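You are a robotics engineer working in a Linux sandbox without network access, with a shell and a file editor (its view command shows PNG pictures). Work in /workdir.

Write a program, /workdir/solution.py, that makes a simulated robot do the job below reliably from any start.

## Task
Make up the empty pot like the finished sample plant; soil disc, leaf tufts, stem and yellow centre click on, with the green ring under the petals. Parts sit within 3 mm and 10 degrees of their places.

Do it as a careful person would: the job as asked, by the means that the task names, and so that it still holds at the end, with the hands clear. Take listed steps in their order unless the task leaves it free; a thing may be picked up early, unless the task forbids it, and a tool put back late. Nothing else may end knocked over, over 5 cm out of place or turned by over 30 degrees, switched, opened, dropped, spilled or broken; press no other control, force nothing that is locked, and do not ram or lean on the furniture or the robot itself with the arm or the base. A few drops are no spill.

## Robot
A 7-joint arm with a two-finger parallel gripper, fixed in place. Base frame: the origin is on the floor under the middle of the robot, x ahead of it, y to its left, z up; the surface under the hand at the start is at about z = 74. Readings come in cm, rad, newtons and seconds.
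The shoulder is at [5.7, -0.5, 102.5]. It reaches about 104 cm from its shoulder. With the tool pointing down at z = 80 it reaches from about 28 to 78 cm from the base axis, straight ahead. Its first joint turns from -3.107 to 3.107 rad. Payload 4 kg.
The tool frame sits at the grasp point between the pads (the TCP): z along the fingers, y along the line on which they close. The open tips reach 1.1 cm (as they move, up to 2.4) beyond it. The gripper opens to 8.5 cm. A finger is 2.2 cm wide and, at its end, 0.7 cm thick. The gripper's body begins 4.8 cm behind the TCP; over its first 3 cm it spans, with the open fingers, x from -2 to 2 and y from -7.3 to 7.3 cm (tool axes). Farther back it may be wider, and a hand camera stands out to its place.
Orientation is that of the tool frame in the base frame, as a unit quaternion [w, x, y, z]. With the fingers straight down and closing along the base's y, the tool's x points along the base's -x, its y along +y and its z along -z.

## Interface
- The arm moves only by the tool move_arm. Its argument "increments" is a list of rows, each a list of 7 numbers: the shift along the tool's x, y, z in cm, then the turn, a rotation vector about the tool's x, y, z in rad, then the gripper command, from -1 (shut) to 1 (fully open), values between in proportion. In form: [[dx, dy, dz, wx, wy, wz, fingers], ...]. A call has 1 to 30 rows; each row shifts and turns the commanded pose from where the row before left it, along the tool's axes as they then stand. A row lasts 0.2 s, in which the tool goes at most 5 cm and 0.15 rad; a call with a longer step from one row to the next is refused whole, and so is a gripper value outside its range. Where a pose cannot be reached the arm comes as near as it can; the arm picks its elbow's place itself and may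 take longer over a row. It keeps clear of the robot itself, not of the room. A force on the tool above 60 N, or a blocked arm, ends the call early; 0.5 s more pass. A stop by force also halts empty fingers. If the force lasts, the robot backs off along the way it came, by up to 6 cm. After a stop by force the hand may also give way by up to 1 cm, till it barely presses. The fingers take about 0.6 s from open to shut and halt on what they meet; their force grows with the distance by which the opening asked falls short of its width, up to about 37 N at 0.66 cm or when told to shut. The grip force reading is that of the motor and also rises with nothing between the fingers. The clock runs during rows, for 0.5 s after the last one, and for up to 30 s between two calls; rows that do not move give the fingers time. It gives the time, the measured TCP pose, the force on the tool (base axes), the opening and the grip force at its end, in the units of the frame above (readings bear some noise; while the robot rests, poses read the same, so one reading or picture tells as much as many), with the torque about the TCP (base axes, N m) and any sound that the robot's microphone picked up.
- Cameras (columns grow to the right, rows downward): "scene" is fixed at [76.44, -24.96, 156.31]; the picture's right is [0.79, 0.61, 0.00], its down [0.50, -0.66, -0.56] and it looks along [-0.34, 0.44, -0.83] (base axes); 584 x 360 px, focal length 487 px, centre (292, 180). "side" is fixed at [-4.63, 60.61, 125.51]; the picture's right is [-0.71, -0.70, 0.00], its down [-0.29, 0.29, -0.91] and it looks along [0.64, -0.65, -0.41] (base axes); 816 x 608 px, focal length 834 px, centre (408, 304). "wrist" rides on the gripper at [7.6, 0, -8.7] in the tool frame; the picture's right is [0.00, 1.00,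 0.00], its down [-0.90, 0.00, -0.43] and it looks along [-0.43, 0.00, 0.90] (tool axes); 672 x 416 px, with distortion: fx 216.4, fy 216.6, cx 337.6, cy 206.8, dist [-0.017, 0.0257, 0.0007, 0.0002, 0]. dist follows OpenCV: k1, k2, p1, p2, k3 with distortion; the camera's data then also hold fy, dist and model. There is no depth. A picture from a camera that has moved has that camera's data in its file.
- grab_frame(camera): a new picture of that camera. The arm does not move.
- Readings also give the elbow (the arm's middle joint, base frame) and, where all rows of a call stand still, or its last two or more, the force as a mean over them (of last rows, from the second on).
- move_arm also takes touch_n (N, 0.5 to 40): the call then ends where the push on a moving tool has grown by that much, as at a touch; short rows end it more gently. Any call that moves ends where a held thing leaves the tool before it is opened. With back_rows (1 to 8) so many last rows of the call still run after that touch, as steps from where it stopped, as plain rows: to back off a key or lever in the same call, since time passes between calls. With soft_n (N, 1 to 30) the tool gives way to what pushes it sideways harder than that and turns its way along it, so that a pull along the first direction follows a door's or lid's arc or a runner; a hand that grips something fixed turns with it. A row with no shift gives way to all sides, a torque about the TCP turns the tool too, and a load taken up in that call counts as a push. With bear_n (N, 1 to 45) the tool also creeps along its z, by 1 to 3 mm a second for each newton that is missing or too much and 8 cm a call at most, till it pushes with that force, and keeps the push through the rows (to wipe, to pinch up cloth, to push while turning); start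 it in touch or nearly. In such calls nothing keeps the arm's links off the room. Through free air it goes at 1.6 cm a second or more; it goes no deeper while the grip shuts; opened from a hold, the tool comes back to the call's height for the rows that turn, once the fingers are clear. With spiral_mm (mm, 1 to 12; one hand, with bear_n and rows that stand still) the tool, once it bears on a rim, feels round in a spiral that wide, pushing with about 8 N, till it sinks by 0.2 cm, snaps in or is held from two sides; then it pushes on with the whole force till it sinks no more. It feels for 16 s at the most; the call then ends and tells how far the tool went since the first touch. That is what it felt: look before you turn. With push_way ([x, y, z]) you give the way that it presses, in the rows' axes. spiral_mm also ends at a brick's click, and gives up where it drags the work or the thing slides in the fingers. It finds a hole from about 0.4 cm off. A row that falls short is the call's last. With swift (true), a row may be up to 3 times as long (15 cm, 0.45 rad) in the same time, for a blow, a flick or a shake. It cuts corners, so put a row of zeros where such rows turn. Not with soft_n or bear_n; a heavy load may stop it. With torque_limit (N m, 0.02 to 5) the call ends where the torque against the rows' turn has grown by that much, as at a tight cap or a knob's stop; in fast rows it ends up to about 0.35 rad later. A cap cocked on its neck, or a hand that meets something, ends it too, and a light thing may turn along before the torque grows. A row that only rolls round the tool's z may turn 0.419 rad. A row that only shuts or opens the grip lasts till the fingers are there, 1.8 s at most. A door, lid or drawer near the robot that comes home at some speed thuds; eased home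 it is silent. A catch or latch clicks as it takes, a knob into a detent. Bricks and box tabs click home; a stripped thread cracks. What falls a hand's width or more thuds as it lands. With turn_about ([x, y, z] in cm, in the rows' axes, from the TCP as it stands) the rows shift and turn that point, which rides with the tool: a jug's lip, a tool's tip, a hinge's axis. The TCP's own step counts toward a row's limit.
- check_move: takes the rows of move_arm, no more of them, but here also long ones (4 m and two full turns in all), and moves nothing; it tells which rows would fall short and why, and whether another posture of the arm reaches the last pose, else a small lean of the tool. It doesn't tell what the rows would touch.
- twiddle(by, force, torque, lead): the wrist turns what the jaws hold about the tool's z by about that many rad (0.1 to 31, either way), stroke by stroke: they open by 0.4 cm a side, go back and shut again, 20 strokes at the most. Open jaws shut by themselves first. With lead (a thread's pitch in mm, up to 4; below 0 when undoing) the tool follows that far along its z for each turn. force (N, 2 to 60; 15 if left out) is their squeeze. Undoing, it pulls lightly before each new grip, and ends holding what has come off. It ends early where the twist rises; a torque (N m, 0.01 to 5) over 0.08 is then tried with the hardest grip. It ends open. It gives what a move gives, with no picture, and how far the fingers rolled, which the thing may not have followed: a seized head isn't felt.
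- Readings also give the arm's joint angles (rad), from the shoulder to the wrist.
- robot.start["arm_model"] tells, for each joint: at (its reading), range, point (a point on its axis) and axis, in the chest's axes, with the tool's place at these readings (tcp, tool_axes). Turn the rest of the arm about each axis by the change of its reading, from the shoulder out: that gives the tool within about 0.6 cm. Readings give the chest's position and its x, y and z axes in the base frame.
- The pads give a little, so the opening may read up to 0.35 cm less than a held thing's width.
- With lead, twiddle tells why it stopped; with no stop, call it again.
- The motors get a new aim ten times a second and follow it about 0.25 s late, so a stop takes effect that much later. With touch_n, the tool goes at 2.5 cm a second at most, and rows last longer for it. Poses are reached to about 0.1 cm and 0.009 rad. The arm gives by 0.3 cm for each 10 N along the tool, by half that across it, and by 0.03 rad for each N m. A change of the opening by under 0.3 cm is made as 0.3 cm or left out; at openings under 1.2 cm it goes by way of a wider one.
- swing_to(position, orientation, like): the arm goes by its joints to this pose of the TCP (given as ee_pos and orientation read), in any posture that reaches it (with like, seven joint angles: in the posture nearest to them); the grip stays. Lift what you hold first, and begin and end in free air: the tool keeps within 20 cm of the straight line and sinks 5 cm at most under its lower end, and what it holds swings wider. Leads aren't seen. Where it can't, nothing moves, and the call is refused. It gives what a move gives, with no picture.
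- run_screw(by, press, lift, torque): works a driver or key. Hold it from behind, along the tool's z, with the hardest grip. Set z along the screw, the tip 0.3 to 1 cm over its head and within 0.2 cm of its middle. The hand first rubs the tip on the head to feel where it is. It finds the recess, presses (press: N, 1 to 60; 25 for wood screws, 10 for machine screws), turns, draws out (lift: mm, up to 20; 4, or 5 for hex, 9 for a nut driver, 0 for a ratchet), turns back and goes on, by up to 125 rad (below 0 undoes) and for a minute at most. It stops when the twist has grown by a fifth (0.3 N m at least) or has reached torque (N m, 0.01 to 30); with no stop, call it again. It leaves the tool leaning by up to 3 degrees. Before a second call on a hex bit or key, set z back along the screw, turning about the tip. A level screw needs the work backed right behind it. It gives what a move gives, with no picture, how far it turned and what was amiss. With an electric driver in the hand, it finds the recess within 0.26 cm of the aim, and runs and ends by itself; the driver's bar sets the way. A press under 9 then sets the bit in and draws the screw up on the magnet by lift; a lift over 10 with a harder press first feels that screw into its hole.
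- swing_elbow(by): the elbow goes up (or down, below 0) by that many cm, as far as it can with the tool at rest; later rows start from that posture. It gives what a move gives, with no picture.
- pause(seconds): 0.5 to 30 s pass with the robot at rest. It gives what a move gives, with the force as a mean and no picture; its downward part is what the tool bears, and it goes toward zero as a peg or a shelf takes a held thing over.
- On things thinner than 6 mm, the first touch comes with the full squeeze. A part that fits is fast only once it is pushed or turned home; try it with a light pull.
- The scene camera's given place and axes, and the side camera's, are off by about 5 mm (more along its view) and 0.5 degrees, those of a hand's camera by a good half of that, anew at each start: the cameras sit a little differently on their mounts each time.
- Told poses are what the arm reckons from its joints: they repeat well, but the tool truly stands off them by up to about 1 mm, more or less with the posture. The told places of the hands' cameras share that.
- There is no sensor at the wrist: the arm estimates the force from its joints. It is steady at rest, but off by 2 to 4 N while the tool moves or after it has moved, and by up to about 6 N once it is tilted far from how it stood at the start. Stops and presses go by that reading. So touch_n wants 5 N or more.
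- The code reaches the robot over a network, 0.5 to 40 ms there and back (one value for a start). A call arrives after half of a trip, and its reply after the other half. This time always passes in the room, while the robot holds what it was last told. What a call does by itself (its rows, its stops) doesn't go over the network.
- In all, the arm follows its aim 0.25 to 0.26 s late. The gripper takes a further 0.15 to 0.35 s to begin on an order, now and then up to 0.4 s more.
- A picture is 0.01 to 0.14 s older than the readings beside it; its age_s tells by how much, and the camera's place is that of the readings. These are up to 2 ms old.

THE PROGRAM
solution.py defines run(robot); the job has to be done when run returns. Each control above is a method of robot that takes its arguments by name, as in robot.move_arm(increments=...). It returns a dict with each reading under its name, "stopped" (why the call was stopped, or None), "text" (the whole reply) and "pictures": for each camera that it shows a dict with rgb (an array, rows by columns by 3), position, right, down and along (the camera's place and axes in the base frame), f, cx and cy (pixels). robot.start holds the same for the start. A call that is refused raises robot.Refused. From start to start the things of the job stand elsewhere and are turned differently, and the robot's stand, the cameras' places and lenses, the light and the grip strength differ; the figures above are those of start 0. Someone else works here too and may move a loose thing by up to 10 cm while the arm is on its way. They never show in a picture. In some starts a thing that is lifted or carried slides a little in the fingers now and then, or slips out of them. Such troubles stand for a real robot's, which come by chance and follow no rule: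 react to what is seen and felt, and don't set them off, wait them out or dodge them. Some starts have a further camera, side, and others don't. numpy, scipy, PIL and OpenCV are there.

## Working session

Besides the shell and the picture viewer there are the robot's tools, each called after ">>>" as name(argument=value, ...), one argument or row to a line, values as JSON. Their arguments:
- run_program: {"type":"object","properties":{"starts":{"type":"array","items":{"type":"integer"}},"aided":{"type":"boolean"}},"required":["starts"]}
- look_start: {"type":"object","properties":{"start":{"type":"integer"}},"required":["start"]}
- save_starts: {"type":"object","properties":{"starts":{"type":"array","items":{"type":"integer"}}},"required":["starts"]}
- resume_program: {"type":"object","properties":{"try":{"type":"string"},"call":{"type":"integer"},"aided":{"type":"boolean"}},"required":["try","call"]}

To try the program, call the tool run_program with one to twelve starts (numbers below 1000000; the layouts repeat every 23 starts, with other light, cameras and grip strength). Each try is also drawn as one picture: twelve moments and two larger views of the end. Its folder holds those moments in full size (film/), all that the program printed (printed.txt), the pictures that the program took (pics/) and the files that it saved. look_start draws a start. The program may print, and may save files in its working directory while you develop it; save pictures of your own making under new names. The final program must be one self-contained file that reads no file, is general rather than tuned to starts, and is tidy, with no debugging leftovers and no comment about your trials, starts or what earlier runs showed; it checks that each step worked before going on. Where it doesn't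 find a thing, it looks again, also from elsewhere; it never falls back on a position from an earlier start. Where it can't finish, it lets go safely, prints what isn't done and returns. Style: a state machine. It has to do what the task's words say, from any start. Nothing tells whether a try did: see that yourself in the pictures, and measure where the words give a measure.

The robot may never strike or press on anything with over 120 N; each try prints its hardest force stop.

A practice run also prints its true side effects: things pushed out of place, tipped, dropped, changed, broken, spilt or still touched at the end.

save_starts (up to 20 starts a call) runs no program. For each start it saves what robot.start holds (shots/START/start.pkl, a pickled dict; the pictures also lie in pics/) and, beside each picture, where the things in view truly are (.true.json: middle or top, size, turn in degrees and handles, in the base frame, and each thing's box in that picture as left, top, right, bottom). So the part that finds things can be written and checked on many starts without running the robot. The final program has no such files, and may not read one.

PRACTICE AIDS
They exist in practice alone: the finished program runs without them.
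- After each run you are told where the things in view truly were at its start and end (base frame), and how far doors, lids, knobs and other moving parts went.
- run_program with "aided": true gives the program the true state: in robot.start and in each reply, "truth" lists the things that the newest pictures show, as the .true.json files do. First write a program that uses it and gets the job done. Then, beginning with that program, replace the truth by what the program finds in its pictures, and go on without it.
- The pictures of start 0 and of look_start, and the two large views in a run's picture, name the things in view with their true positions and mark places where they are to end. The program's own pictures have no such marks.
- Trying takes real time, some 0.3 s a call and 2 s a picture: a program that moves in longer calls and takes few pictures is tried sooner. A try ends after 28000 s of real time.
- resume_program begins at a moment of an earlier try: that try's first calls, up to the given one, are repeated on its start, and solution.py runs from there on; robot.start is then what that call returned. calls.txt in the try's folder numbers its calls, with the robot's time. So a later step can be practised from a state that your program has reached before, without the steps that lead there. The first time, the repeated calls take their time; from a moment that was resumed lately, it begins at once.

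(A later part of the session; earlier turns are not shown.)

```bash
cd /workdir && sed -n 1,330p src/h_job.py
```

```text
# ---------------------------------------------------------------- the job

MAX_SETBACKS = 14
MAX_TRIES = 8
MAX_TAPS = 12


def likeliest_offset(misses):
    """The likeliest sideways error of the aim that these misses have not ruled out."""
    span = np.linspace(-0.5, 0.5, 41)
    offsets = box(span, span, [0])
    belief = np.exp(-np.sum(offsets ** 2, axis=1) / (2 * 0.14 ** 2))
    for miss in misses:
        belief *= 1 - 0.97 * np.exp(-(np.linalg.norm((offsets - miss)[:, :2], axis=1) / 0.11) ** 4)
    return offsets[np.argmax(cv2.GaussianBlur(belief.reshape(41, 41), (0, 0), 2))]


def reaching(position, heading, pitch=0.0):
    """A pose of the hand here with the least further pitch outwards that the arm can take."""
    outward = level(outwards(position))
    for extra in np.arange(0, 0.6, 0.05):
        tool = frame(position, turn(np.cross(outward, UP) * extra) @ hand_axes(heading, pitch))
        if strain(tool) < np.inf:
            return tool
    return None


class Job:
    """A state machine: each state does one step and returns the next state."""

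    def __init__(self, robot):
        self.robot, self.arm = robot, Arm(robot)
        self.board = self.plan = self.bare = self.pot = None
        self.loose, self.clutter = [], []
        self.seated = []       # parts in place, with their poses in the pot's frame
        self.part = None       # the loose part that is being worked on
        self.held = None       # its pose in the tool frame, while it is held
        self.place = None      # its place, in the pot's frame
        self.seat = None       # the same place in the base frame, as last measured
        self.felt = None       # where the last part really was when it had gone home
        self.shunned = []      # headings of the hand from which it could not be taken
        self.grasps = self.aims = self.setbacks = 0
        self.laid_flat = self.calibrated = False

    def run(self):
        state = self.find_work
        while state:
            try:
                state = state()
            except (Setback, self.robot.Refused) as trouble:
                self.setbacks += 1
                print(f'{state.__name__}: {trouble}')
                if state == self.give_up:
                    return
                state = self.recover if self.setbacks <= MAX_SETBACKS else self.give_up

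    # ------------------------------------------------ what is where

    @property
    def wanted(self):
        return ASSEMBLY[len(self.seated):]

    def plant(self):
        if self.pot is None:
            return []
        return [self.pot] + [Thing(thing.kind, self.pot.pose @ thing.pose) for thing in self.seated]

    def plant_model(self):
        return POT.model + [solid for thing in self.seated for solid in model_at(thing.kind.model, thing.pose)]

    def in_hand(self, view=None):
        tool = self.arm.tool if view is None else view.tool
        return [] if self.held is None else [Thing(self.part.kind, tool @ self.held)]

    def surroundings(self, *ignored):
        return [thing for thing in self.plant() + self.loose + self.clutter
                if thing not in ignored and not (thing is self.part and self.held is not None)]

    def posts(self, *ignored):
        return np.reshape([post for thing in self.surroundings(*ignored) for post in thing.posts()], (-1, 4))

    def body(self):
        """Points of the hand and of what it holds (tool frame)."""
        load = [] if self.held is None else Thing(self.part.kind, self.held).solids()
        return np.vstack([hand_points(self.arm.gap)] + load)

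    def travel(self, goal, *ignored):
        self.arm.follow(route(self.arm.tool, goal, self.body(), self.posts(*ignored)))

    def look(self):
        """A view in which a held part counts as part of the hand."""
        view = self.arm.look()
        view.load = view.outline([solid for thing in self.in_hand() for solid in thing.solids()], 3)
        return view

    def look_round(self, target, heading, sides=(1, -1)):
        """Close views of a point from its left (1), its right (-1) or from behind (0)."""
        ahead, left = level(heading), level(heading + np.pi / 2)
        body, posts, views = self.body(), self.posts(), []
        for side in sides:
            options = []
            for back, aside in ((3, 6), (3, 3), (0, 6), (0, 3), (-3, 6), (-3, 3), (6, 3)):
                position = target + 6 * UP - (back + 6 * (side == 0)) * ahead + side * aside * left
                position[2] += rise_needed(place(frame(position, hand_axes(heading)), body), posts, 2.0)
                tool = reaching(position, heading)
                if tool is not None:
                    tool[2, 3] += rise_needed(place(tool, body), posts, 1.5)
                    options.append((tool[2, 3] - 1.2 * aside + 0.4 * abs(back - 3) + strain(tool, 1), tool))
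            if options:
                self.travel(min(options, key=lambda option: option[0])[1])
                views.append(self.look())
        return views

    # ------------------------------------------------ states: getting to know the table

    def find_work(self):
        """Unfold the arm and turn it until the camera has the whole board in view."""
        arm = self.arm
        first = heading = outwards(arm.tool[:3, 3])
        arm.open(FULL_GAP)
        arm.shift(max(0, 108 - arm.tool[2, 3]) * UP)
        for attempt, sweep in enumerate((0.8, -0.8, 1.6, -1.6, 0, 0, 0)):
            station = frame(SHOULDER + 38 * level(heading) + 6 * UP, hand_axes(heading, 0.44))
            arm.follow([station]) if attempt else arm.unfold(station)
            self.board, size = find_board([arm.look()])
            if self.board is not None and np.all(size > 0.9 * BOARD_SIZE):
                break
            heading = first + sweep if self.board is None else outwards(self.board[:3, 3])
        if self.board is None:
            raise Setback('the board is not in sight')
        return self.survey

    def survey(self):
        """Look over the table from several stations and find all that is still needed."""
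        self.arm.open(FULL_GAP)
        views = []
        for stations in (((-20, -22), (0, -22), (0, 5), (0, 32), (-20, 32), (-20, 5)),
                         ((-28, -9), (-10, -36), (-10, -9), (8, -9), (8, 18), (-10, 18), (-10, 44), (-28, 18))):
            for x, y in stations:
                position = place(self.board, [x - 5.7, y, 102])
                tool = reaching(position, bearing(self.board[:, 0]), 0.2)
                if tool is not None and strain(tool) < np.inf:
                    self.travel(tool)
                    views.append(self.look())
            missing = self.take_stock(views)
            if not missing:
                return self.steady_pot if not self.seated else self.choose
        if self.pot is None or self.wanted[0] in missing and not any(t.kind is self.wanted[0] for t in self.loose):
            raise Setback('not found: ' + ', '.join(kind.name for kind in missing))
        return self.steady_pot if not self.seated else self.choose

    def take_stock(self, views):
        """Find everything in the survey's views; gives the kinds that are missing."""
        if not self.calibrated:
            self.arm.eye.mounting, self.calibrated = calibrate(views), True
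            board, size = find_board(views)
            if np.all(size > 0.9 * BOARD_SIZE):
                self.board = board
        self.plan = Plan(self.board, (-45, -55), (35, 60), 0.3)
        self.plan.mark_table(views)
        self.bare = self.plan.occupied(views, 'wood', TABLE_Z)
        self.clutter = find_clutter(self.plan, views)
        self.loose, self.part = [], None
        if not (self.seated and self.track_plant(views)):
            self.find_plant(views)
        missing = list(self.wanted)
        for thing in find(self.wanted, views, self.plan, self.surroundings()):
            if thing.kind in missing and not (self.pot and apart(thing.middle, self.pot.middle) < 4.5):
                missing.remove(thing.kind)
                self.loose.append(thing)
        return missing + [POT] * (self.pot is None)

    def track_plant(self, views):
        """Bring the pot's pose up to date if it is still about where it was."""
        spin = 0.05 if self.seated else 0
        others = [thing for thing in self.surroundings() if thing in self.loose + self.clutter]
        pose, score = fit(self.plant_model(), self.pot.pose, views, (0.6, 0.6, 0), 0, spin, others)
        if score > 0.72:
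            self.pot.pose = pose
        return score > 0.72

    def find_plant(self, views):
        """Find the pot afresh, with whatever it already holds."""
        if not self.seated:
            self.pot = next(iter(find([POT], views, self.plan, self.clutter)), None)
            return
        found = self.plan.occupied(views, 'drab', BOARD_Z + 6.5) | self.plan.occupied(views, 'green', BOARD_Z + 6.5)
        model, options = self.plant_model(), []
        for points in self.plan.blobs(found, POT.radius):
            centre = points.mean(axis=0)
            poses = [frame(centre + self.plan.ground(centre) * UP, turn(UP * angle))
                     for angle in np.arange(24) * np.pi / 12]
            pose = max(poses, key=lambda pose: agreement(patches_of(model, pose, views, self.clutter), pose))
            if apart(centre, self.pot.middle) < 18:
                options.append(fit(model, pose, views, (1.5, 1.5, 0), 0, 0.3, self.clutter))
        pose, score = max(options, key=lambda option: option[1], default=(None, 0))
        if score < 0.65:
            raise Setback('the pot is not in sight')
        self.pot.pose = pose

    def steady_pot(self):
        """See that the pot stands flat; one that hangs over the board's edge is slid clear."""
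        home = self.pot.middle
        for _ in range(4):
            views = self.look_round(self.pot.point(POT.height + 2), outwards(self.pot.middle), (1, 0, -1))
            found = find([POT], views, self.plan, self.surroundings(self.pot), self.pot.middle)
            if not found:
                raise Setback('the pot is not where it was')
            self.pot = found[0]
            foot = self.pot.pose[:3, 3]
            inside = self.plan.inside(foot)
            inward = unit([self.plan.inside(foot + step) - inside for step in np.diag([0.1, 0.1, 0])])
            if lean(self.pot.pose) > 0.04 and -4.8 < inside < 1:
                slide = -inward * (4.7 + inside)
            elif lean(self.pot.pose) > 0.06:
                slide = unit(self.pot.pose[:3, 2] * [1, 1, 0]) * 1.5
            elif -1 < inside < 3:
                slide = inward * (4 - inside)
            else:
                break
            allowed = 4.4 - apart(self.pot.middle, home) + 3.75 * lean(self.pot.pose)
            if allowed < 0.4:
                break
            self.slide_pot(unit(slide), min(np.linalg.norm(slide), allowed))
        return self.choose

    def slide_pot(self, way, distance):
        """Push the pot along with the shut fingers, low on its wall so that it does not tip."""
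        self.arm.open(0)
        body, posts = self.body(), self.posts(self.pot)
        wall = self.pot.point(2.0) - 4.35 * way
        wall[2] = BOARD_Z + 1.3
        options = []
        for heading in bearing(way) + np.arange(8) * np.pi / 4:
            for slant in (0.35, 0.5):
                axes = turn(np.cross(way, UP) * slant) @ hand_axes(heading)
                points = body @ axes.T
                low = points[:, 2] < points[:, 2].min() + 1.5
                tool = frame(wall - way * np.max(points[low] @ way) - UP * points[:, 2].min(), axes)
                start, end = shifted(tool, -2.5 * way), shifted(tool, distance * way)
                room = min(clearance(place(pose, body), posts) for pose in (start, tool, end))
                upper = place(tool, body)[points[:, 2] > points[:, 2].min() + 4]
                if room > 0.5 and clearance(upper, self.pot.posts()) > 0.2:
                    options.append((strain(start) + strain(end) + slant - room / 2, start))
        cost, start = min(options, key=lambda option: option[0], default=(np.inf, None))
        if cost < np.inf:
            self.travel(shifted(start, 3 * UP))
            if not self.arm.feel(-3 * UP, 8, 0.5):
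                self.arm.feel((2.5 + distance) * way, 12, 0.4)
                self.arm.shift(-2.5 * way)
                self.pot.pose = shifted(self.pot.pose, distance * way)
            self.arm.shift(10 * UP)

    # ------------------------------------------------ states: taking a part

    def choose(self):
        """Pick the next part in the order of assembly."""
        if not self.wanted:
            return self.finish
        candidates = [thing for thing in self.loose if thing.kind is self.wanted[0]]
        if not candidates:
            return self.survey
        self.part = min(candidates, key=lambda thing: apart(thing.middle, self.pot.middle))
        return self.inspect

    def inspect(self):
        """Measure the part from close by; it may no longer be where the survey saw it."""
        part = self.part
        self.grasps += 1
        if self.grasps > MAX_TRIES:
            return self.give_up
        tool = self.plan_grasp()
        heading = outwards(part.middle) if tool is None or lean(part.pose) > 1 else tilt_and_heading(tool)[1]
        top = part.middle * [1, 1, 0] + UP * max(post[3] for post in part.posts())
        sides = (1, 0, -1) if part.kind in (DISC, PETALS) or lean(part.pose) > 1 else (1, -1)
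        views = self.look_round(top, heading, sides)
        found = [thing for thing in find([part.kind], views, self.plan, self.surroundings(part), part.middle)
                 if all(apart(thing.middle, other.middle) > 2.5 for other in self.plant() + self.loose
                        if other is not part and other.kind.colour == part.kind.colour)]
        if not found:
            raise Setback(f'the {part.kind.name} is not where it was')
        moved = apart(found[0].middle, part.middle)
        part.pose = found[0].pose
        return self.inspect if moved > 3 else self.grasp

    def grasp_at(self, spin, pitch):
        """The tool's pose on the part, turned about its axis and pitched about the closing line."""
        kind, pose = self.part.kind, self.part.pose
        axes = pose[:3, :3] if kind is PETALS else turn(UP * bearing(pose[:, 2])) @ turn([0, lean(pose), 0])
        axes = axes @ hand_axes(spin, pitch)
        hold = self.part.point(kind.hold if lean(pose) < 1 or kind.height > 5 else kind.height / 2)
        floor = self.part.point(kind.floor)[2] if lean(pose) < 1 else self.plan.ground(hold) + 0.15
        slant = np.arccos(np.clip(-axes[2, 2], -1, 1)) if lean(pose) > 1 else abs(pitch)
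        depth = min(max(kind.depth, 0.7 * (lean(pose) > 1)), (hold[2] - floor - 0.85 * np.sin(slant)) / np.cos(slant))
        if depth < 0.15 or slant > 1.05:
            return None
        return frame(hold - axes[:, 2] * (finger_tip(kind.width) - depth), axes)

    def plan_grasp(self):
        """The best free way to take the part: as straight along its axis as reach and room allow."""
        kind, tilted = self.part.kind, lean(self.part.pose)
        spins = np.arange(6) * np.pi / 3 if kind is PETALS else np.arange(24) * np.pi / 12
        pitches = np.arange(-0.5, 0.51, 0.1)
        if tilted > 1:
            pitches = np.arange(-2.6, 2.61, 0.1)
        posts, options = self.posts(self.part), []
        for spin in spins:
            for pitch in pitches:
                tool = self.grasp_at(spin, pitch)
                if tool is None or abs(tool[2, 1]) > (0.05 if tilted > 1 else 0.35):
                    continue
                shun = sum(abs(np.sin(tilt_and_heading(tool)[1] - heading)) < 0.5 for heading in self.shunned)
                cost = (strain(tool) + strain(shifted(tool, 10 * UP), 0.5) + 3 * shun + 3 * abs(tool[2, 1])
                        + (4 if pitch > 0 or tilted > 1 else 6) * abs(pitch))
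                if cost < np.inf:
                    options.append((cost, tool))
        opened = hand_points(kind.opening)
        body = np.vstack([opened, hand_points(kind.width)])
        best = (np.inf, None)
        for cost, tool in sorted(options, key=lambda option: option[0]):
            if cost > best[0]:
                break
            points = place(tool, body)
            room = clearance(points, posts)
            height = points[:, 2] - self.plan.ground(points)
            behind = height[body[:, 2] < -3].min()
            cost += 3 * max(0, 1.3 - room) + 8 * max(0, 0.15 - height.min()) + max(0, 2.5 - behind)
            if room > 0.25 and behind > 1.2 and height.min() > -0.25 and cost < best[0]:
                best = (cost, shifted(tool, max(0, 0.1 - height.min()) * UP))
```

```bash
cd /workdir && sed -n 330,620p src/h_job.py; cat src/dev_tail.py
```

```text
                best = (cost, shifted(tool, max(0, 0.1 - height.min()) * UP))
        return best[1]

    def grasp(self):
        """Come down on the part after a last look, close on it and lift it."""
        arm, part, kind = self.arm, self.part, self.part.kind
        tool = self.plan_grasp()
        if tool is None:
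            self.shunned = []
            raise Setback(f'no free way to take the {kind.name}')
        back = part.pose[:3, 2] if lean(part.pose) < 1 else UP
        grip = seen_from(part.pose, tool)
        arm.open(kind.opening)
        top = max(post[3] for post in part.posts())
        standoff = top + 0.6 - (tool[2, 3] - finger_tip(kind.opening)) if lean(part.pose) < 1 else 3.5
        self.travel(shifted(tool, max(standoff, 2.2) * back), part)
        last = self.look()
        others = self.surroundings(part)
        pose, score = fit(kind.model, part.pose, [last], (0.3, 0.3, 0), others=others, blurs=(3, 1.5, 1))
        if score < 0.5 or apart(pose[:3, 3], part.pose[:3, 3]) > 0.6:
            arm.shift(3 * UP)
            return self.inspect
        part.pose = pose
        tool = pose @ grip
        arm.follow([shifted(tool, back * (back @ (arm.tool[:3, 3] - tool[:3, 3])))])
        arm.feel(tool[:3, 3] - arm.tool[:3, 3], 7, 0.4)
        if np.linalg.norm(arm.tool[:3, 3] - tool[:3, 3]) < 0.3:
            held = seen_from(arm.tool, part.pose)
            arm.shut()
            if abs(arm.gap - kind.width) < 0.45:
                held[1, 3] -= place(held, kind.hold * UP)[1]
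                self.held, arm.holding, self.aims = held, arm.gap, 0
                arm.feel(1.5 * UP, 25, 0.5)
                arm.shift(2.5 * UP)
                crooked = lean(part.pose) > (0.1 if self.laid_flat else 0.035)
                return self.lay_flat if crooked and kind in (SEPALS, PETALS, CENTRE) else self.aim
        print(f'missed the {kind.name}')
        self.shunned.append(tilt_and_heading(tool)[1])
        arm.open(kind.opening)
        arm.shift((standoff + 2) * back)
        return self.inspect

    def measure_hold(self, view):
        """Correct the held part's pose in the hand; one view cannot tell how low it hangs."""
        kind, others = self.part.kind, self.surroundings()
        view.load = None
        pose = view.tool @ self.held
        ahead = unit(np.cross(view.tool[:3, 1], pose[:3, 2]))
        axes = np.array([ahead, np.cross(pose[:3, 2], ahead), pose[:3, 2]]).T
        if kind.height > 5 and self.held[2, 2] < -0.85:
            pose, score = fit(kind.mark, pose, [view], (0, 0, 0), (0.1, 0.1, 0), 0, others, kind.hold * UP, axes)
        else:
            pose, score = fit(kind.model, pose, [view], (0.3, 0.3, 0), 0, 0.1 * bool(kind.period), others, axes=axes)
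            if kind in (SEPALS, PETALS):
                holed, sharpness = fit(kind.mark, pose, [view], (0.2, 0.2, 0), axes=axes, blurs=(2, 1))
                pose = holed if sharpness > 0.5 else pose
        if score > 0.45:
            self.held = seen_from(view.tool, pose)

    def lay_flat(self):
        """Put the held part down on a bare piece of the table, as upright as can be."""
        arm, part, kind = self.arm, self.part, self.part.kind
        body, posts = self.body(), self.posts()
        spare = cv2.distanceTransform(self.bare, cv2.DIST_L2, 5) * self.plan.cell
        spots = self.plan.points(spare > 5.5)[::97]
        spots = [spot for spot in spots if 42 < np.hypot(*spot[:2]) < 62
                 and clearance(lathe((3.5, 0), (0, 0)) + spot + TABLE_Z * UP, posts) >= 3]
        axis = self.held[:3, 2]
        full = np.arctan2(axis[0], -axis[2])
        pitches = np.linspace(full, 0, 2 + int(abs(full) / 0.08)) if kind.height < 5 else [full]
        best = (np.inf, None)
        for spot in sorted(spots, key=lambda spot: apart(spot, part.middle) - 0.5 * apart(spot, self.pot.middle))[:12]:
            for heading in outwards(spot) + np.arange(-5, 6) * 0.45:
                for pitch in pitches:
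                    tool = frame(axes=hand_axes(heading, pitch))
                    tool[:3, 3] = spot - place(tool @ self.held, kind.height / 2 * UP) * [1, 1, 0]
                    tool[2, 3] += TABLE_Z - place(tool, body)[:, 2].min()
                    cost = strain(tool) + strain(shifted(tool, 10 * UP)) + 6 * lean(tool @ self.held)
                    cost += 0.03 * apart(spot, part.middle)
                    if cost < best[0]:
                        points = place(tool, body)
                        if (np.min((points[:, 2] - self.plan.ground(points))[body[:, 2] < -3]) > 2
                                and clearance(points, posts) > 1.5):
                            best = (cost, tool)
        if best[1] is None:
            raise Setback('no room to put the part down')
        self.travel(shifted(best[1], 2.5 * UP))
        arm.feel(-2.8 * UP, 5)
        arm.shift(0.15 * UP)
        pose = arm.tool @ self.held
        if lean(pose) < 1:
            pose = frame(place(pose, kind.height / 2 * UP) * [1, 1, 0] + TABLE_Z * UP, turn(UP * bearing(pose[:, 0])))
        part.pose, self.held, self.laid_flat, self.shunned = pose, None, True, []
        arm.open(kind.opening)
        arm.shift(UP * (3 + kind.height - kind.hold))
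        return self.inspect

    # ------------------------------------------------ states: fitting a part

    def plan_fitting(self):
        """Choose the part's place and the side from which the hand brings it there."""
        kind, options = self.part.kind, []
        taken = [thing.pose[:3, 3] for thing in self.seated if thing.kind is TUFT]
        offsets = [peg for peg in PEGS if all(apart(peg, other) > 1 for other in taken)] if kind is TUFT else [0 * UP]
        for offset in offsets:
            for spin in np.arange(120) * np.pi / 60:
                pose = frame(offset + kind.seat * UP, turn(UP * spin))
                tool = self.pot.pose @ pose @ np.linalg.inv(self.held)
                side = bearing(np.cross(UP, seen_from(self.pot.pose, tool)[:3, 1]))
                cost = strain(tool) + strain(shifted(tool, 8 * UP), 0.5)
                if kind is DISC:
                    cost += 5 * abs(np.sin(2 * (bearing((self.pot.pose @ pose)[:, 0]) - outwards(self.pot.middle))))
                elif kind is TUFT:
                    cost += 10 * abs(wrap(side - bearing(offset)))
                elif kind is STEM:
                    cost += 3 * abs(np.sin(2 * side))
                options.append((cost, pose))
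        cost, self.place = min(options, key=lambda option: option[0])
        return cost < np.inf

    def tool_over_seat(self, height, offset=(0, 0, 0)):
        return shifted(self.seat @ frame(height * UP) @ np.linalg.inv(self.held), offset)

    def aim(self):
        """Carry the part to the pot and measure its place and its pose in the hand."""
        arm, kind = self.arm, self.part.kind
        self.aims += 1
        if self.aims > 3 or not self.plan_fitting():
            return self.lay_flat
        self.seat = self.pot.pose @ self.place
        ahead = unit(np.cross(UP, self.tool_over_seat(0)[:3, 1]))
        left = np.cross(UP, ahead)
        offsets = {DISC: [7 * UP - 7 * ahead], TUFT: [4 * UP], STEM: [5 * UP]}.get(
            kind, [2 * UP + 6 * side * left for side in (1, -1)])
        views = []
        for offset in offsets:
            tool = within_reach(self.tool_over_seat(kind.entry, offset))
            arm.follow([tool]) if views else self.travel(tool)
            views.append(self.look())
        if not self.track_plant(views):
            views = self.look_round(self.pot.point(24), outwards(self.pot.middle), (1, 0, -1))
            self.find_plant(views)
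            return self.aim
        self.seat = self.pot.pose @ self.place
        self.measure_seat(views)
        self.measure_hold(views[-1])
        return self.insert

    def measure_seat(self, views):
        """Sharpen the place on the peg or the stem's pin that takes the part."""
        kind = self.part.kind
        tufts = [thing for thing in self.plant() if thing.kind is TUFT]
        if kind in (TUFT, STEM):
            pose, score = fit(PEG_MODEL, self.seat, views, (0.2, 0.2, 0), others=tufts, blurs=(2, 1))
            if score > 0.45:
                self.seat = pose
        elif kind is not DISC:
            stem, below = self.plant()[ASSEMBLY.index(STEM) + 1], self.plant()[-1]
            start = frame(stem.pose[:3, 3], below.pose[:3, :3])
            model = STEM.model[1:]
            if below.kind is not STEM:
                model = STEM.model[1:3] + model_at(below.kind.model, seen_from(start, below.pose))
                model += painted('green', lathe((0.27, below.kind.seat - STEM.seat + 0.9), (0.27, 12.48)))
            pose, score = fit(model, start, views, (0.4, 0.4, 0), 0, 0.3 * bool(below.kind.period), tufts,
                              blurs=(3, 1.5, 1))
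            if score > 0.5:
                self.seat = shifted(self.seat, pose[:3, 3] - start[:3, 3])
            if apart(self.felt, self.seat[:3, 3]) < 0.4 and self.aims == 1:
                self.seat[:2, 3] += 0.6 * (self.felt - self.seat[:3, 3])[:2]

    def offset_from_seat(self, tool=None):
        return ((self.arm.tool if tool is None else tool) @ self.held - self.seat)[:3, 3]

    def short_of_entry(self):
        """How far the held part is above the height at which it first meets what takes it."""
        return self.offset_from_seat()[2] - self.part.kind.entry

    def lower(self, offset):
        """Bring the part exactly over this spot of its place and lower it until it touches."""
        arm, kind = self.arm, self.part.kind
        if self.short_of_entry() < 0.4:
            arm.shift((0.8 - self.short_of_entry()) * UP)
        goal = self.tool_over_seat(kind.entry + 0.7, offset)
        arm.follow([goal])
        for _ in range(2):
            error = self.offset_from_seat(goal) - self.offset_from_seat()
            if np.max(np.abs(error) / [0.055, 0.055, 0.3]) > 1:
                arm.shift(error)
        arm.tare()
        arm.feel(-(kind.entry + 1.4) * UP)

    def hang_lower(self, drop):
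        """Take the part to be this much lower in the hand, at the same spot in the picture."""
        sight = self.held[:3, 3] - CAMERA_AT
        self.held = shifted(self.held, sight * drop / max(-sight @ self.held[:3, 2], 5))

    def find_peg(self):
        """Get the part into the pot or onto its peg; if it lands on the edge, it feels round."""
        self.lower(0 * UP)
        if self.short_of_entry() > 0.35:
            self.hang_lower(self.short_of_entry() - 0.05)
            self.lower(0 * UP)
        if self.short_of_entry() > -0.35:
            self.arm.bear(8, spiral_mm=5)
        return self.short_of_entry() < -0.15

    def find_pin(self):
        """Get the part onto the stem's pin by light taps, since rubbing would rock the plant."""
        misses = []
        for _ in range(MAX_TAPS):
            self.lower(likeliest_offset([self.offset_from_seat(tool) for tool in misses]))
            if self.short_of_entry() < -0.3:
                return True
            if not misses and self.part.kind is not CENTRE or self.short_of_entry() > 0.35:
                self.hang_lower(np.clip(self.short_of_entry() - 0.05, -0.15, 1))
            misses.append(self.arm.tool)
        return False

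    def insert(self):
        """Lower the part until it has found its way in, and see that it goes home."""
        arm, kind = self.arm, self.part.kind
        arm.follow([self.tool_over_seat(kind.entry + max(self.short_of_entry(), 1))])
        if self.find_pin() if kind.seat > STEM.seat else self.find_peg():
            if kind.clicks:
                if any(arm.press_home() for _ in range(2)):
                    return self.release
            else:
                if self.offset_from_seat()[2] > 0.35:
                    arm.bear(7)
                    arm.ease()
                if self.short_of_entry() < -0.7:
                    return self.release
        arm.ease()
        arm.shift((1 - self.short_of_entry()) * UP)
        print(f'the {kind.name} did not go in')
        return self.aim

    def release(self):
        """Let go of the fitted part, draw back and see that it stays."""
        arm, part, kind = self.arm, self.part, self.part.kind
        up = self.seat[:3, 2]
        pose = seen_from(self.pot.pose, arm.tool @ self.held)
        self.felt = self.in_hand()[0].point(kind.hold if kind is STEM else kind.height / 3)
        self.held = None
        arm.open(kind.width + 0.9)
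        arm.shift(up * (kind.height - kind.hold + kind.depth + 2.5))
        self.loose.remove(part)
        self.seated.append(Thing(kind, frame(self.place[:3, 3], turn(UP * bearing(pose[:, 0])))))
        if kind is DISC:
            self.pot.pose = self.pot.pose @ frame(axes=self.seated[0].pose[:3, :3])
            self.seated[0].pose = frame(self.place[:3, 3])
        view = self.look()
        self.track_plant([view])
        pose = self.plant()[-1].pose
        others = [thing for thing in self.plant()[1:-1] if thing.kind is TUFT]
        if kind is not DISC and fit(kind.model, pose, [view], (0.2, 0.2, 0), 0, 0.2 * bool(kind.period), others)[1] < 0.4:
            self.seated.pop()
            raise Setback(f'the {kind.name} did not stay in its place')
        print(f'{kind.name} fitted')
        self.part, self.shunned, self.grasps, self.laid_flat = None, [], 0, False
        return self.choose

    # ------------------------------------------------ states: ending and recovering

    def recover(self):
        """Get clear of everything and start again from what can be seen."""
        if self.arm.holding is None:
            self.held = None
        self.arm.shift(np.clip(104 - self.arm.tool[2, 3], 0, 5) * UP)
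        if self.held is not None:
            return self.lay_flat
        return self.survey if self.board is not None else self.find_work

    def park(self):
        heading = outwards(self.arm.tool[:3, 3])
        self.travel(frame(SHOULDER + 32 * level(heading) + 6 * UP, hand_axes(heading, 0.3)))

    def finish(self):
        self.park()
        print('the plant is made up')

    def give_up(self):
        print('not done: ' + ', '.join(kind.name for kind in self.wanted))
        if self.arm.holding is not None:
            self.lay_flat()
        self.park()


def run(robot):
    Job(robot).run()
import pickle as _pk, time as _tm, traceback as _tb, builtins as _bi
np.set_printoptions(precision=2,suppress=True,linewidth=200)
_NM={'empty flower pot':POT,'soil disc':DISC,'leaf tuft':TUFT,'flower stem':STEM,'sepal ring':SEPALS,'petal ring':PETALS,'flower centre':CENTRE}
_G=dict(log=None,shots=[],truth=None,calls=0,state='',job=None,clock=0)
def _L(*a): _G['log'].write(' '.join(str(x) for x in a)+'\n'); _G['log'].flush()
def print(*a): _L('>>',*a); (_bi.print(f"[{_G['calls']}]",*a) if 'fitted' not in a[0] else None)
_STD=('clock','ee_pos','orientation','force','torque','finger_gap','gripper_force','joint angles','elbow','joints allow','chest')
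class _Rob:
    def __init__(s,r): s.r=r; s.start=r.start; s.Refused=r.Refused
    def __getattr__(s,n):
        def f(**kw):
            d=getattr(s.r,n)(**kw); _G['calls']+=1
            if d.get('truth'): _G['truth']=d['truth']
            if n=='grab_frame':
                p=dict(d['pictures']['wrist']); a=_G['job'].arm; p['rgb']=cv2.imencode('.png',p['rgb'])[1]
                j=_G['job']; p.update(p=a.tool[:3,3].copy(),R=a.tool[:3,:3].copy(),gap=a.gap,truth=d.get('truth'),tag=_G['state'],cam='wrist',held=j.held,call=_G['calls'],kind=j.part.kind.name if j.part else None)
                _G['shots'].append(p); _L(f"   #{_G['calls']} pic {len(_G['shots'])-1}")
            else:
                _G['clock']=d['clock']; x=' ; '.join(l for l in d['text'].split('\n') if not l.startswith(_STD))
                o={k:v for k,v in kw.items() if k not in('increments','push_way','position','orientation','like')}
                j=_G['job']; h=''
                if _G['state']=='insert' and j.held is not None:
                    w,a,b,c=d['orientation']; T=frame(d['ee_pos'],Rotation.from_quat([a,b,c,w]).as_matrix()); h='rel '+str(turn(-UP*bearing(T[:,0]))@((T@j.held)[:3,3]-j.seat[:3,3]))
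                _L(f"   #{_G['calls']} {len(kw.get('increments',[]))}r {o or ''} {d['ee_pos']} F{d['force']} g{d['finger_gap']} q7={d['joint angles'][6]:.2f} q3={d['joint angles'][2]:.2f} {h} {x[:260]}")
            return d
        return f
def _cmp(th):
    c=[t for t in _G['truth'] or [] if _NM.get(t['name']) is th.kind]
    s=f"{th.kind.name} {th.middle} lean {np.degrees(lean(th.pose)):.0f} h{np.degrees(bearing(th.pose[:,2])):.0f}"
    if c: t=min(c,key=lambda t:apart(t['centre'],th.middle)); s+=f" err {th.middle-t['centre']} tilt {t['tilt']}"
    return s
def _wrap(name):
    f=getattr(Job,name)
    def g(s,*a,**k):
        _G['state']=name; t=_tm.process_time(); _L(f"== {name} {s.part.kind.name if s.part else ''} t={_G['clock']} call={_G['calls']}")
        r=f(s,*a,**k)
        if name=='survey': [_L('   ',_cmp(t)) for t in [s.pot]+s.loose]
        if name=='steady_pot': _L('   ',_cmp(s.pot))
        if name=='inspect': _L('   ',_cmp(s.part))
        if name in('grasp','aim') and s.held is not None: _L('    held',s.held[:3,3],s.held[:3,2],_cmp(s.in_hand()[0]))
        if name=='aim' and s.seat is not None: _L('    seat',s.seat[:3,3],'vs pot',s.seat[:3,3]-(s.pot.pose@s.place)[:3,3],_cmp(s.pot))
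        if _tm.process_time()-t>3: _L(f'    cpu {_tm.process_time()-t:.1f}')
        return r
    g.__name__=name; setattr(Job,name,g)
for _n in _STATES if '_STATES' in globals() else 'find_work survey steady_pot choose inspect grasp lay_flat aim insert release recover finish give_up'.split(): _wrap(_n)
_fit0=fit
def fit(model,pose,views,*a,**k):
    r=_fit0(model,pose,views,*a,**k)
    if _G['state'] in('grasp','aim','release','insert','finish'): _L(f"      fit n={len(model)} v={len(views)} score {r[1]:.2f} moved {r[0][:3,3]-pose[:3,3]} rot {np.degrees(turn_vector(r[0][:3,:3]@pose[:3,:3].T))}")
    return r
def run(robot):
    _G['log']=open('log.txt','w'); j=_G['job']=Job(_Rob(robot))
    try: j.run()
    except Exception: _bi.print(_tb.format_exc()[-1500:]); _L(_tb.format_exc())
    _bi.print('clock',_G['clock'],'calls',_G['calls'],'cpu',round(_tm.process_time()))
    _pk.dump(dict(shots=_G['shots'],mounting=j.arm.eye.mounting,balance=j.arm.eye.balance),open('dev.pkl','wb'))
```

```bash
cd /workdir && ls runs | tail -15; python3 brief.py 019; cat rv.py; cat lg.sh; cat brief.py
```

```text
009_start6
009_start7
009_start8
010_start12
011_start12
012_start12
013_start12
014_start12
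015_start12
016_start12
017_start12
018_start12
019_start12
019_start16
019_start4
##### 019_start12
survey  #3
inspect soil disc #21 e[0.05 0.05 0.09] lean 0/0 | AIM (0.05 -0.07|0.17) SNAP@16 side3.3
inspect leaf tuft #55 e[0.06 0.11 0.08] lean 0/0 | AIM (0.03 -0.01|0.20) SNAP@15 side2.3
inspect leaf tuft #87 e[0.01 0.14 0.06] lean 0/0 | AIM (0.04 0.03|0.19) SNAP@13 side2.1
inspect leaf tuft #119 e[ 0.01 0.13 -0. ] lean 0/0 | AIM (0.07 0.02|0.17) SNAP@15 side1.5
inspect leaf tuft #152 e[-0. 0.05 -0.04] lean 0/0 | AIM (-0.04 0.06|0.11) SNAP@16 side2.1
inspect stem #187 e[0.1 0.16 0. ] lean 0/0 | AIM (-0.04 0.06|0.87) spiral(-0.40 0.16|-0.19) SNAP@12 side2.8
inspect green ring #220 e[-0.05 0.01 -0.03] lean 0/0 | AIM (-0.04 -0.03|-0.03)
inspect petal ring #245 e[ 0.31 0.08 -0.06] lean 0/0 | AIM (-0.01 -0.07|1.57) (-0.02 -0.05|0.07)
inspect yellow centre #275 e[ 0.09 0.16 -0.1 ] lean 0/0 | AIM (0.08 -0.02|0.60) (-0.11 0.06|-0.02) SNAP@14 side1.8 !!the plant is made up!!
##### 019_start16
survey  #3
inspect soil disc #21 e[ 0.01 -0.02 0.19] lean 0/0 | AIM (-0.00 -0.09|0.27) SNAP@15 side2.1
inspect leaf tuft #53 e[0.03 0.07 0.03] lean 0/0 | AIM (-0.02 0.02|0.02) !!the leaf tuft did not go in!! | AIM (0.03 -0.01|-0.64) !!the leaf tuft did not go in!! | AIM (0.00 -0.00|-0.74) !!the leaf tuft did not go in!! | AIM
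lay_flat leaf tuft #229
inspect leaf tuft #234 e[ 0.19 -0.05 -0.09] lean 83/80 | AIM (0.01 0.10|-0.07) !!insert: the part slipped out of the fingers!!
recover leaf tuft #291
survey leaf tuft #292 survey:THUD
inspect leaf tuft #305 e[ 0.02 -0.1 0.18] lean 82/79 | AIM (0.04 -0.05|1.04) spiral(-0.07 0.45|0.56) !!the leaf tuft did not go in!! | AIM (-0.05 -0.04|-0.75) !!the leaf tuft did not go in!! | AIM (-0.06 -0.10|-0.72) !!the leaf tuft did not go in!! | AIM
lay_flat leaf tuft #485 !!lay_flat: no room to put the part down!!
recover leaf tuft #485
lay_flat leaf tuft #486 !!lay_flat: no room to put the part down!!
recover leaf tuft #486
lay_flat leaf tuft #487 !!lay_flat: no room to put the part down!!
recover leaf tuft #487
lay_flat leaf tuft #488 !!lay_flat: no room to put the part down!!
recover leaf tuft #488
lay_flat leaf tuft #489 !!lay_flat: no room to put the part down!!
recover leaf tuft #489
lay_flat leaf tuft #490 !!lay_flat: no room to put the part down!!
recover leaf tuft #490
lay_flat leaf tuft #491 !!lay_flat: no room to put the part down!!
recover leaf tuft #491
lay_flat leaf tuft #492 !!lay_flat: no room to put the part down!!
recover leaf tuft #492
lay_flat leaf tuft #493 !!lay_flat: no room to put the part down!!
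recover leaf tuft #493
lay_flat leaf tuft #494 !!lay_flat: no room to put the part down!!
recover leaf tuft #494
lay_flat leaf tuft #495 !!lay_flat: no room to put the part down!!
recover leaf tuft #495
lay_flat leaf tuft #496 !!lay_flat: no room to put the part down!!
recover leaf tuft #496
lay_flat leaf tuft #497 !!lay_flat: no room to put the part down!!
recover leaf tuft #497
lay_flat leaf tuft #498 !!lay_flat: no room to put the part down!!
give_up leaf tuft #498 !!not done: leaf tuft, leaf tuft, leaf tuft, leaf tuft, stem, green ring, petal ring, yellow centre!!
lay_flat leaf tuft #498 !!give_up: no room to put the part down!!
##### 019_start4
survey  #3
inspect soil disc #21 e[0.12 0.08 0.04] lean 0/0 | AIM (0.02 0.04|0.17) SNAP@18 side2.5
inspect leaf tuft #58 e[0.02 0.07 0.08] lean 0/0 | AIM (-0.09 -0.00|0.15)
inspect leaf tuft #102 e[0.03 0.07 0.03] lean 0/0 | AIM (-0.04 -0.03|0.01)
inspect leaf tuft #146 e[ 0.08 0.04 -0.02] lean 0/0 | AIM (-0.01 0.06|-0.03) !!the leaf tuft did not go in!! | AIM (-0.03 -0.10|-0.59) !!the leaf tuft did not go in!! | AIM (-0.14 -0.13|-0.74) !!the leaf tuft did not go in!! | AIM
lay_flat leaf tuft #310
inspect leaf tuft #315 e[ 0.05 0.05 -0.09] lean 0/0 | AIM (0.02 -0.01|-0.07)
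inspect leaf tuft #355 e[0.08 0.15 0.15] lean 0/0 | AIM (-0.01 -0.03|0.11) !!the leaf tuft did not go in!! | AIM (-0.01 -0.00|0.12) !!the leaf tuft did not go in!! | AIM (-0.04 -0.01|-0.12) !!the leaf tuft did not go in!! | AIM
lay_flat leaf tuft #516
inspect leaf tuft #522 e[ 0.09 0.11 -0.03] lean 0/0 | AIM (-0.11 0.04|-0.01) !!the leaf tuft did not go in!! | AIM (0.01 -0.06|-0.37) !!the leaf tuft did not go in!! | AIM (0.05 0.08|-0.54) !!the leaf tuft did not go in!! | AIM
lay_flat leaf tuft #682
inspect leaf tuft #688 e[ 0.11 0.11 -0.04] lean 78/80
inspect leaf tuft #695 e[ 0.11 0.09 -0.06] lean 78/80
inspect leaf tuft #704 e[ 0.09 0.11 -0.03] lean 78/80
inspect leaf tuft #713 e[ 0.11 0.08 -0.17] lean 79/80
inspect leaf tuft #722 e[ 0.12 0.08 -0.19] lean 80/80
inspect leaf tuft #731 e[ 0.11 0.09 -0.14] lean 80/80
inspect leaf tuft #740 e[ 0.11 0.09 -0.14] lean 80/80
give_up leaf tuft #740 !!not done: leaf tuft, stem, green ring, petal ring, yellow centre!!
"""load views of a dev run"""
import pickle, sys, numpy as np, cv2
from lib import *
import lib
np.set_printoptions(precision=2,suppress=True,linewidth=200)
NM={'empty flower pot':POT,'soil disc':DISC,'leaf tuft':TUFT,'flower stem':STEM,'sepal ring':SEPALS,'petal ring':PETALS,'flower centre':CENTRE}
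def load(run):
    import glob
    d=pickle.load(open(glob.glob(f'/workdir/runs/{run}*/dev.pkl')[0],'rb'))
    eye=Eye(d['mounting'],d['balance']); out=[]
    for s in d['shots']:
        s=dict(s); s['rgb']=cv2.imdecode(s['rgb'],1)
        v=View(s,frame(s['p'],s['R']),s['gap'],eye); v.s=s; out.append(v)
    return out
def crop(v,pt,half=70,zoom=4,models=(),maps=None):
    c=v.project(pt); x0,y0=int(c[0]-half),int(c[1]-half)
    img=v.rgb if maps is None else np.uint8(np.dstack([v.colour(m)*255 for m in (maps*3)[:3]]))
    if maps is None: img=np.uint8(255*(img/255.)**0.7)
    M=np.float32([[zoom,0,-x0*zoom+zoom/2-.5],[0,zoom,-y0*zoom+zoom/2-.5]])
    im=cv2.warpAffine(img,M,(2*half*zoom,2*half*zoom),flags=cv2.INTER_CUBIC)
    for solids,col in models:
        for s in solids:
            p=(v.project(s)-[x0,y0])*zoom+zoom/2-.5
            cv2.polylines(im,[cv2.convexHull(np.int32(np.round(p*16)))],True,col,1,cv2.LINE_AA,4)
    return im
def grid(ims,cols,path='/workdir/v/a.png'):
    h=max(i.shape[0] for i in ims); w=max(i.shape[1] for i in ims)
    rows=-(-len(ims)//cols); G=np.zeros((rows*h,cols*w,3),np.uint8)
    for k,i in enumerate(ims): G[k//cols*h:k//cols*h+i.shape[0],k%cols*w:k%cols*w+i.shape[1]]=i
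    cv2.imwrite(path,G[...,::-1])
def sol(kind,pose): return [place(pose,s) for _,_,s in kind.model]
#!/bin/bash
# lg.sh run from to : log lines between two call numbers
awk -v a=$2 -v b=$3 '{ if (match($0,/^   #[0-9]+/)) { n=substr($0,5,RLENGTH-4)+0 } if (n>=a && n<=b) print }' /workdir/runs/$1/log.txt | sed 's/stopped in row.*/TOUCH/; s/mean force: [^;]*//; s/q7=[^ ]* q3=[^ ]*//' | cut -c1-${4:-200}
"""one line per part: what happened in aim/insert"""
import sys,re,glob
for d in sorted(sum((glob.glob(f'/workdir/runs/{a}*') for a in sys.argv[1:]),[])):
    print('#####',d.split('/')[-1]); st=''; cur=[]
    def out():
        global cur
        if cur: print(' '.join(cur)); cur=[]
    for l in open(d+'/log.txt'):
        if l.startswith('=='):
            st=l.split()[1]
            if st=='inspect' or st in('survey','recover','lay_flat','give_up'): 
                out(); cur=[re.sub(r' t=\S+ call=',' #',l[3:].strip())]
            if st=='aim': cur.append('| AIM')
            side=0
        elif l.startswith('>>'):
            if 'fitted' not in l: cur.append('!!'+l[3:].strip()+'!!')
        elif st=='inspect' and ' err ' in l:
            m=re.search(r'lean (\d+).* err (\[.*\]) tilt (\d+)',l); cur.append(f"e{re.sub(' +',' ',m[2])} lean {m[1]}/{m[3]}")
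        elif st=='insert' and 'rel' in l:
            r=[float(x) for x in re.search(r'rel \[(.*?)\]',l)[1].split()]; F=[float(x) for x in re.search(r'F\[(.*?)\]',l)[1].split(',')]
            side=max(side,(F[0]**2+F[1]**2)**.5)
            if 'touch_n' in l: cur.append('(%.2f %.2f|%.2f)'%tuple(r))
            if 'spiral' in l: cur.append('spiral(%.2f %.2f|%.2f)'%tuple(r))
            if 'heard' in l: cur.append(l.split('heard: ')[1].strip().upper()+f'@{F[2]:.0f} side{side:.1f}')
        elif 'heard' in l: cur.append(st+':'+l.split('heard: ')[1].strip().upper())
        elif 'Traceback' in l: cur.append('TRACEBACK')
    out()
```

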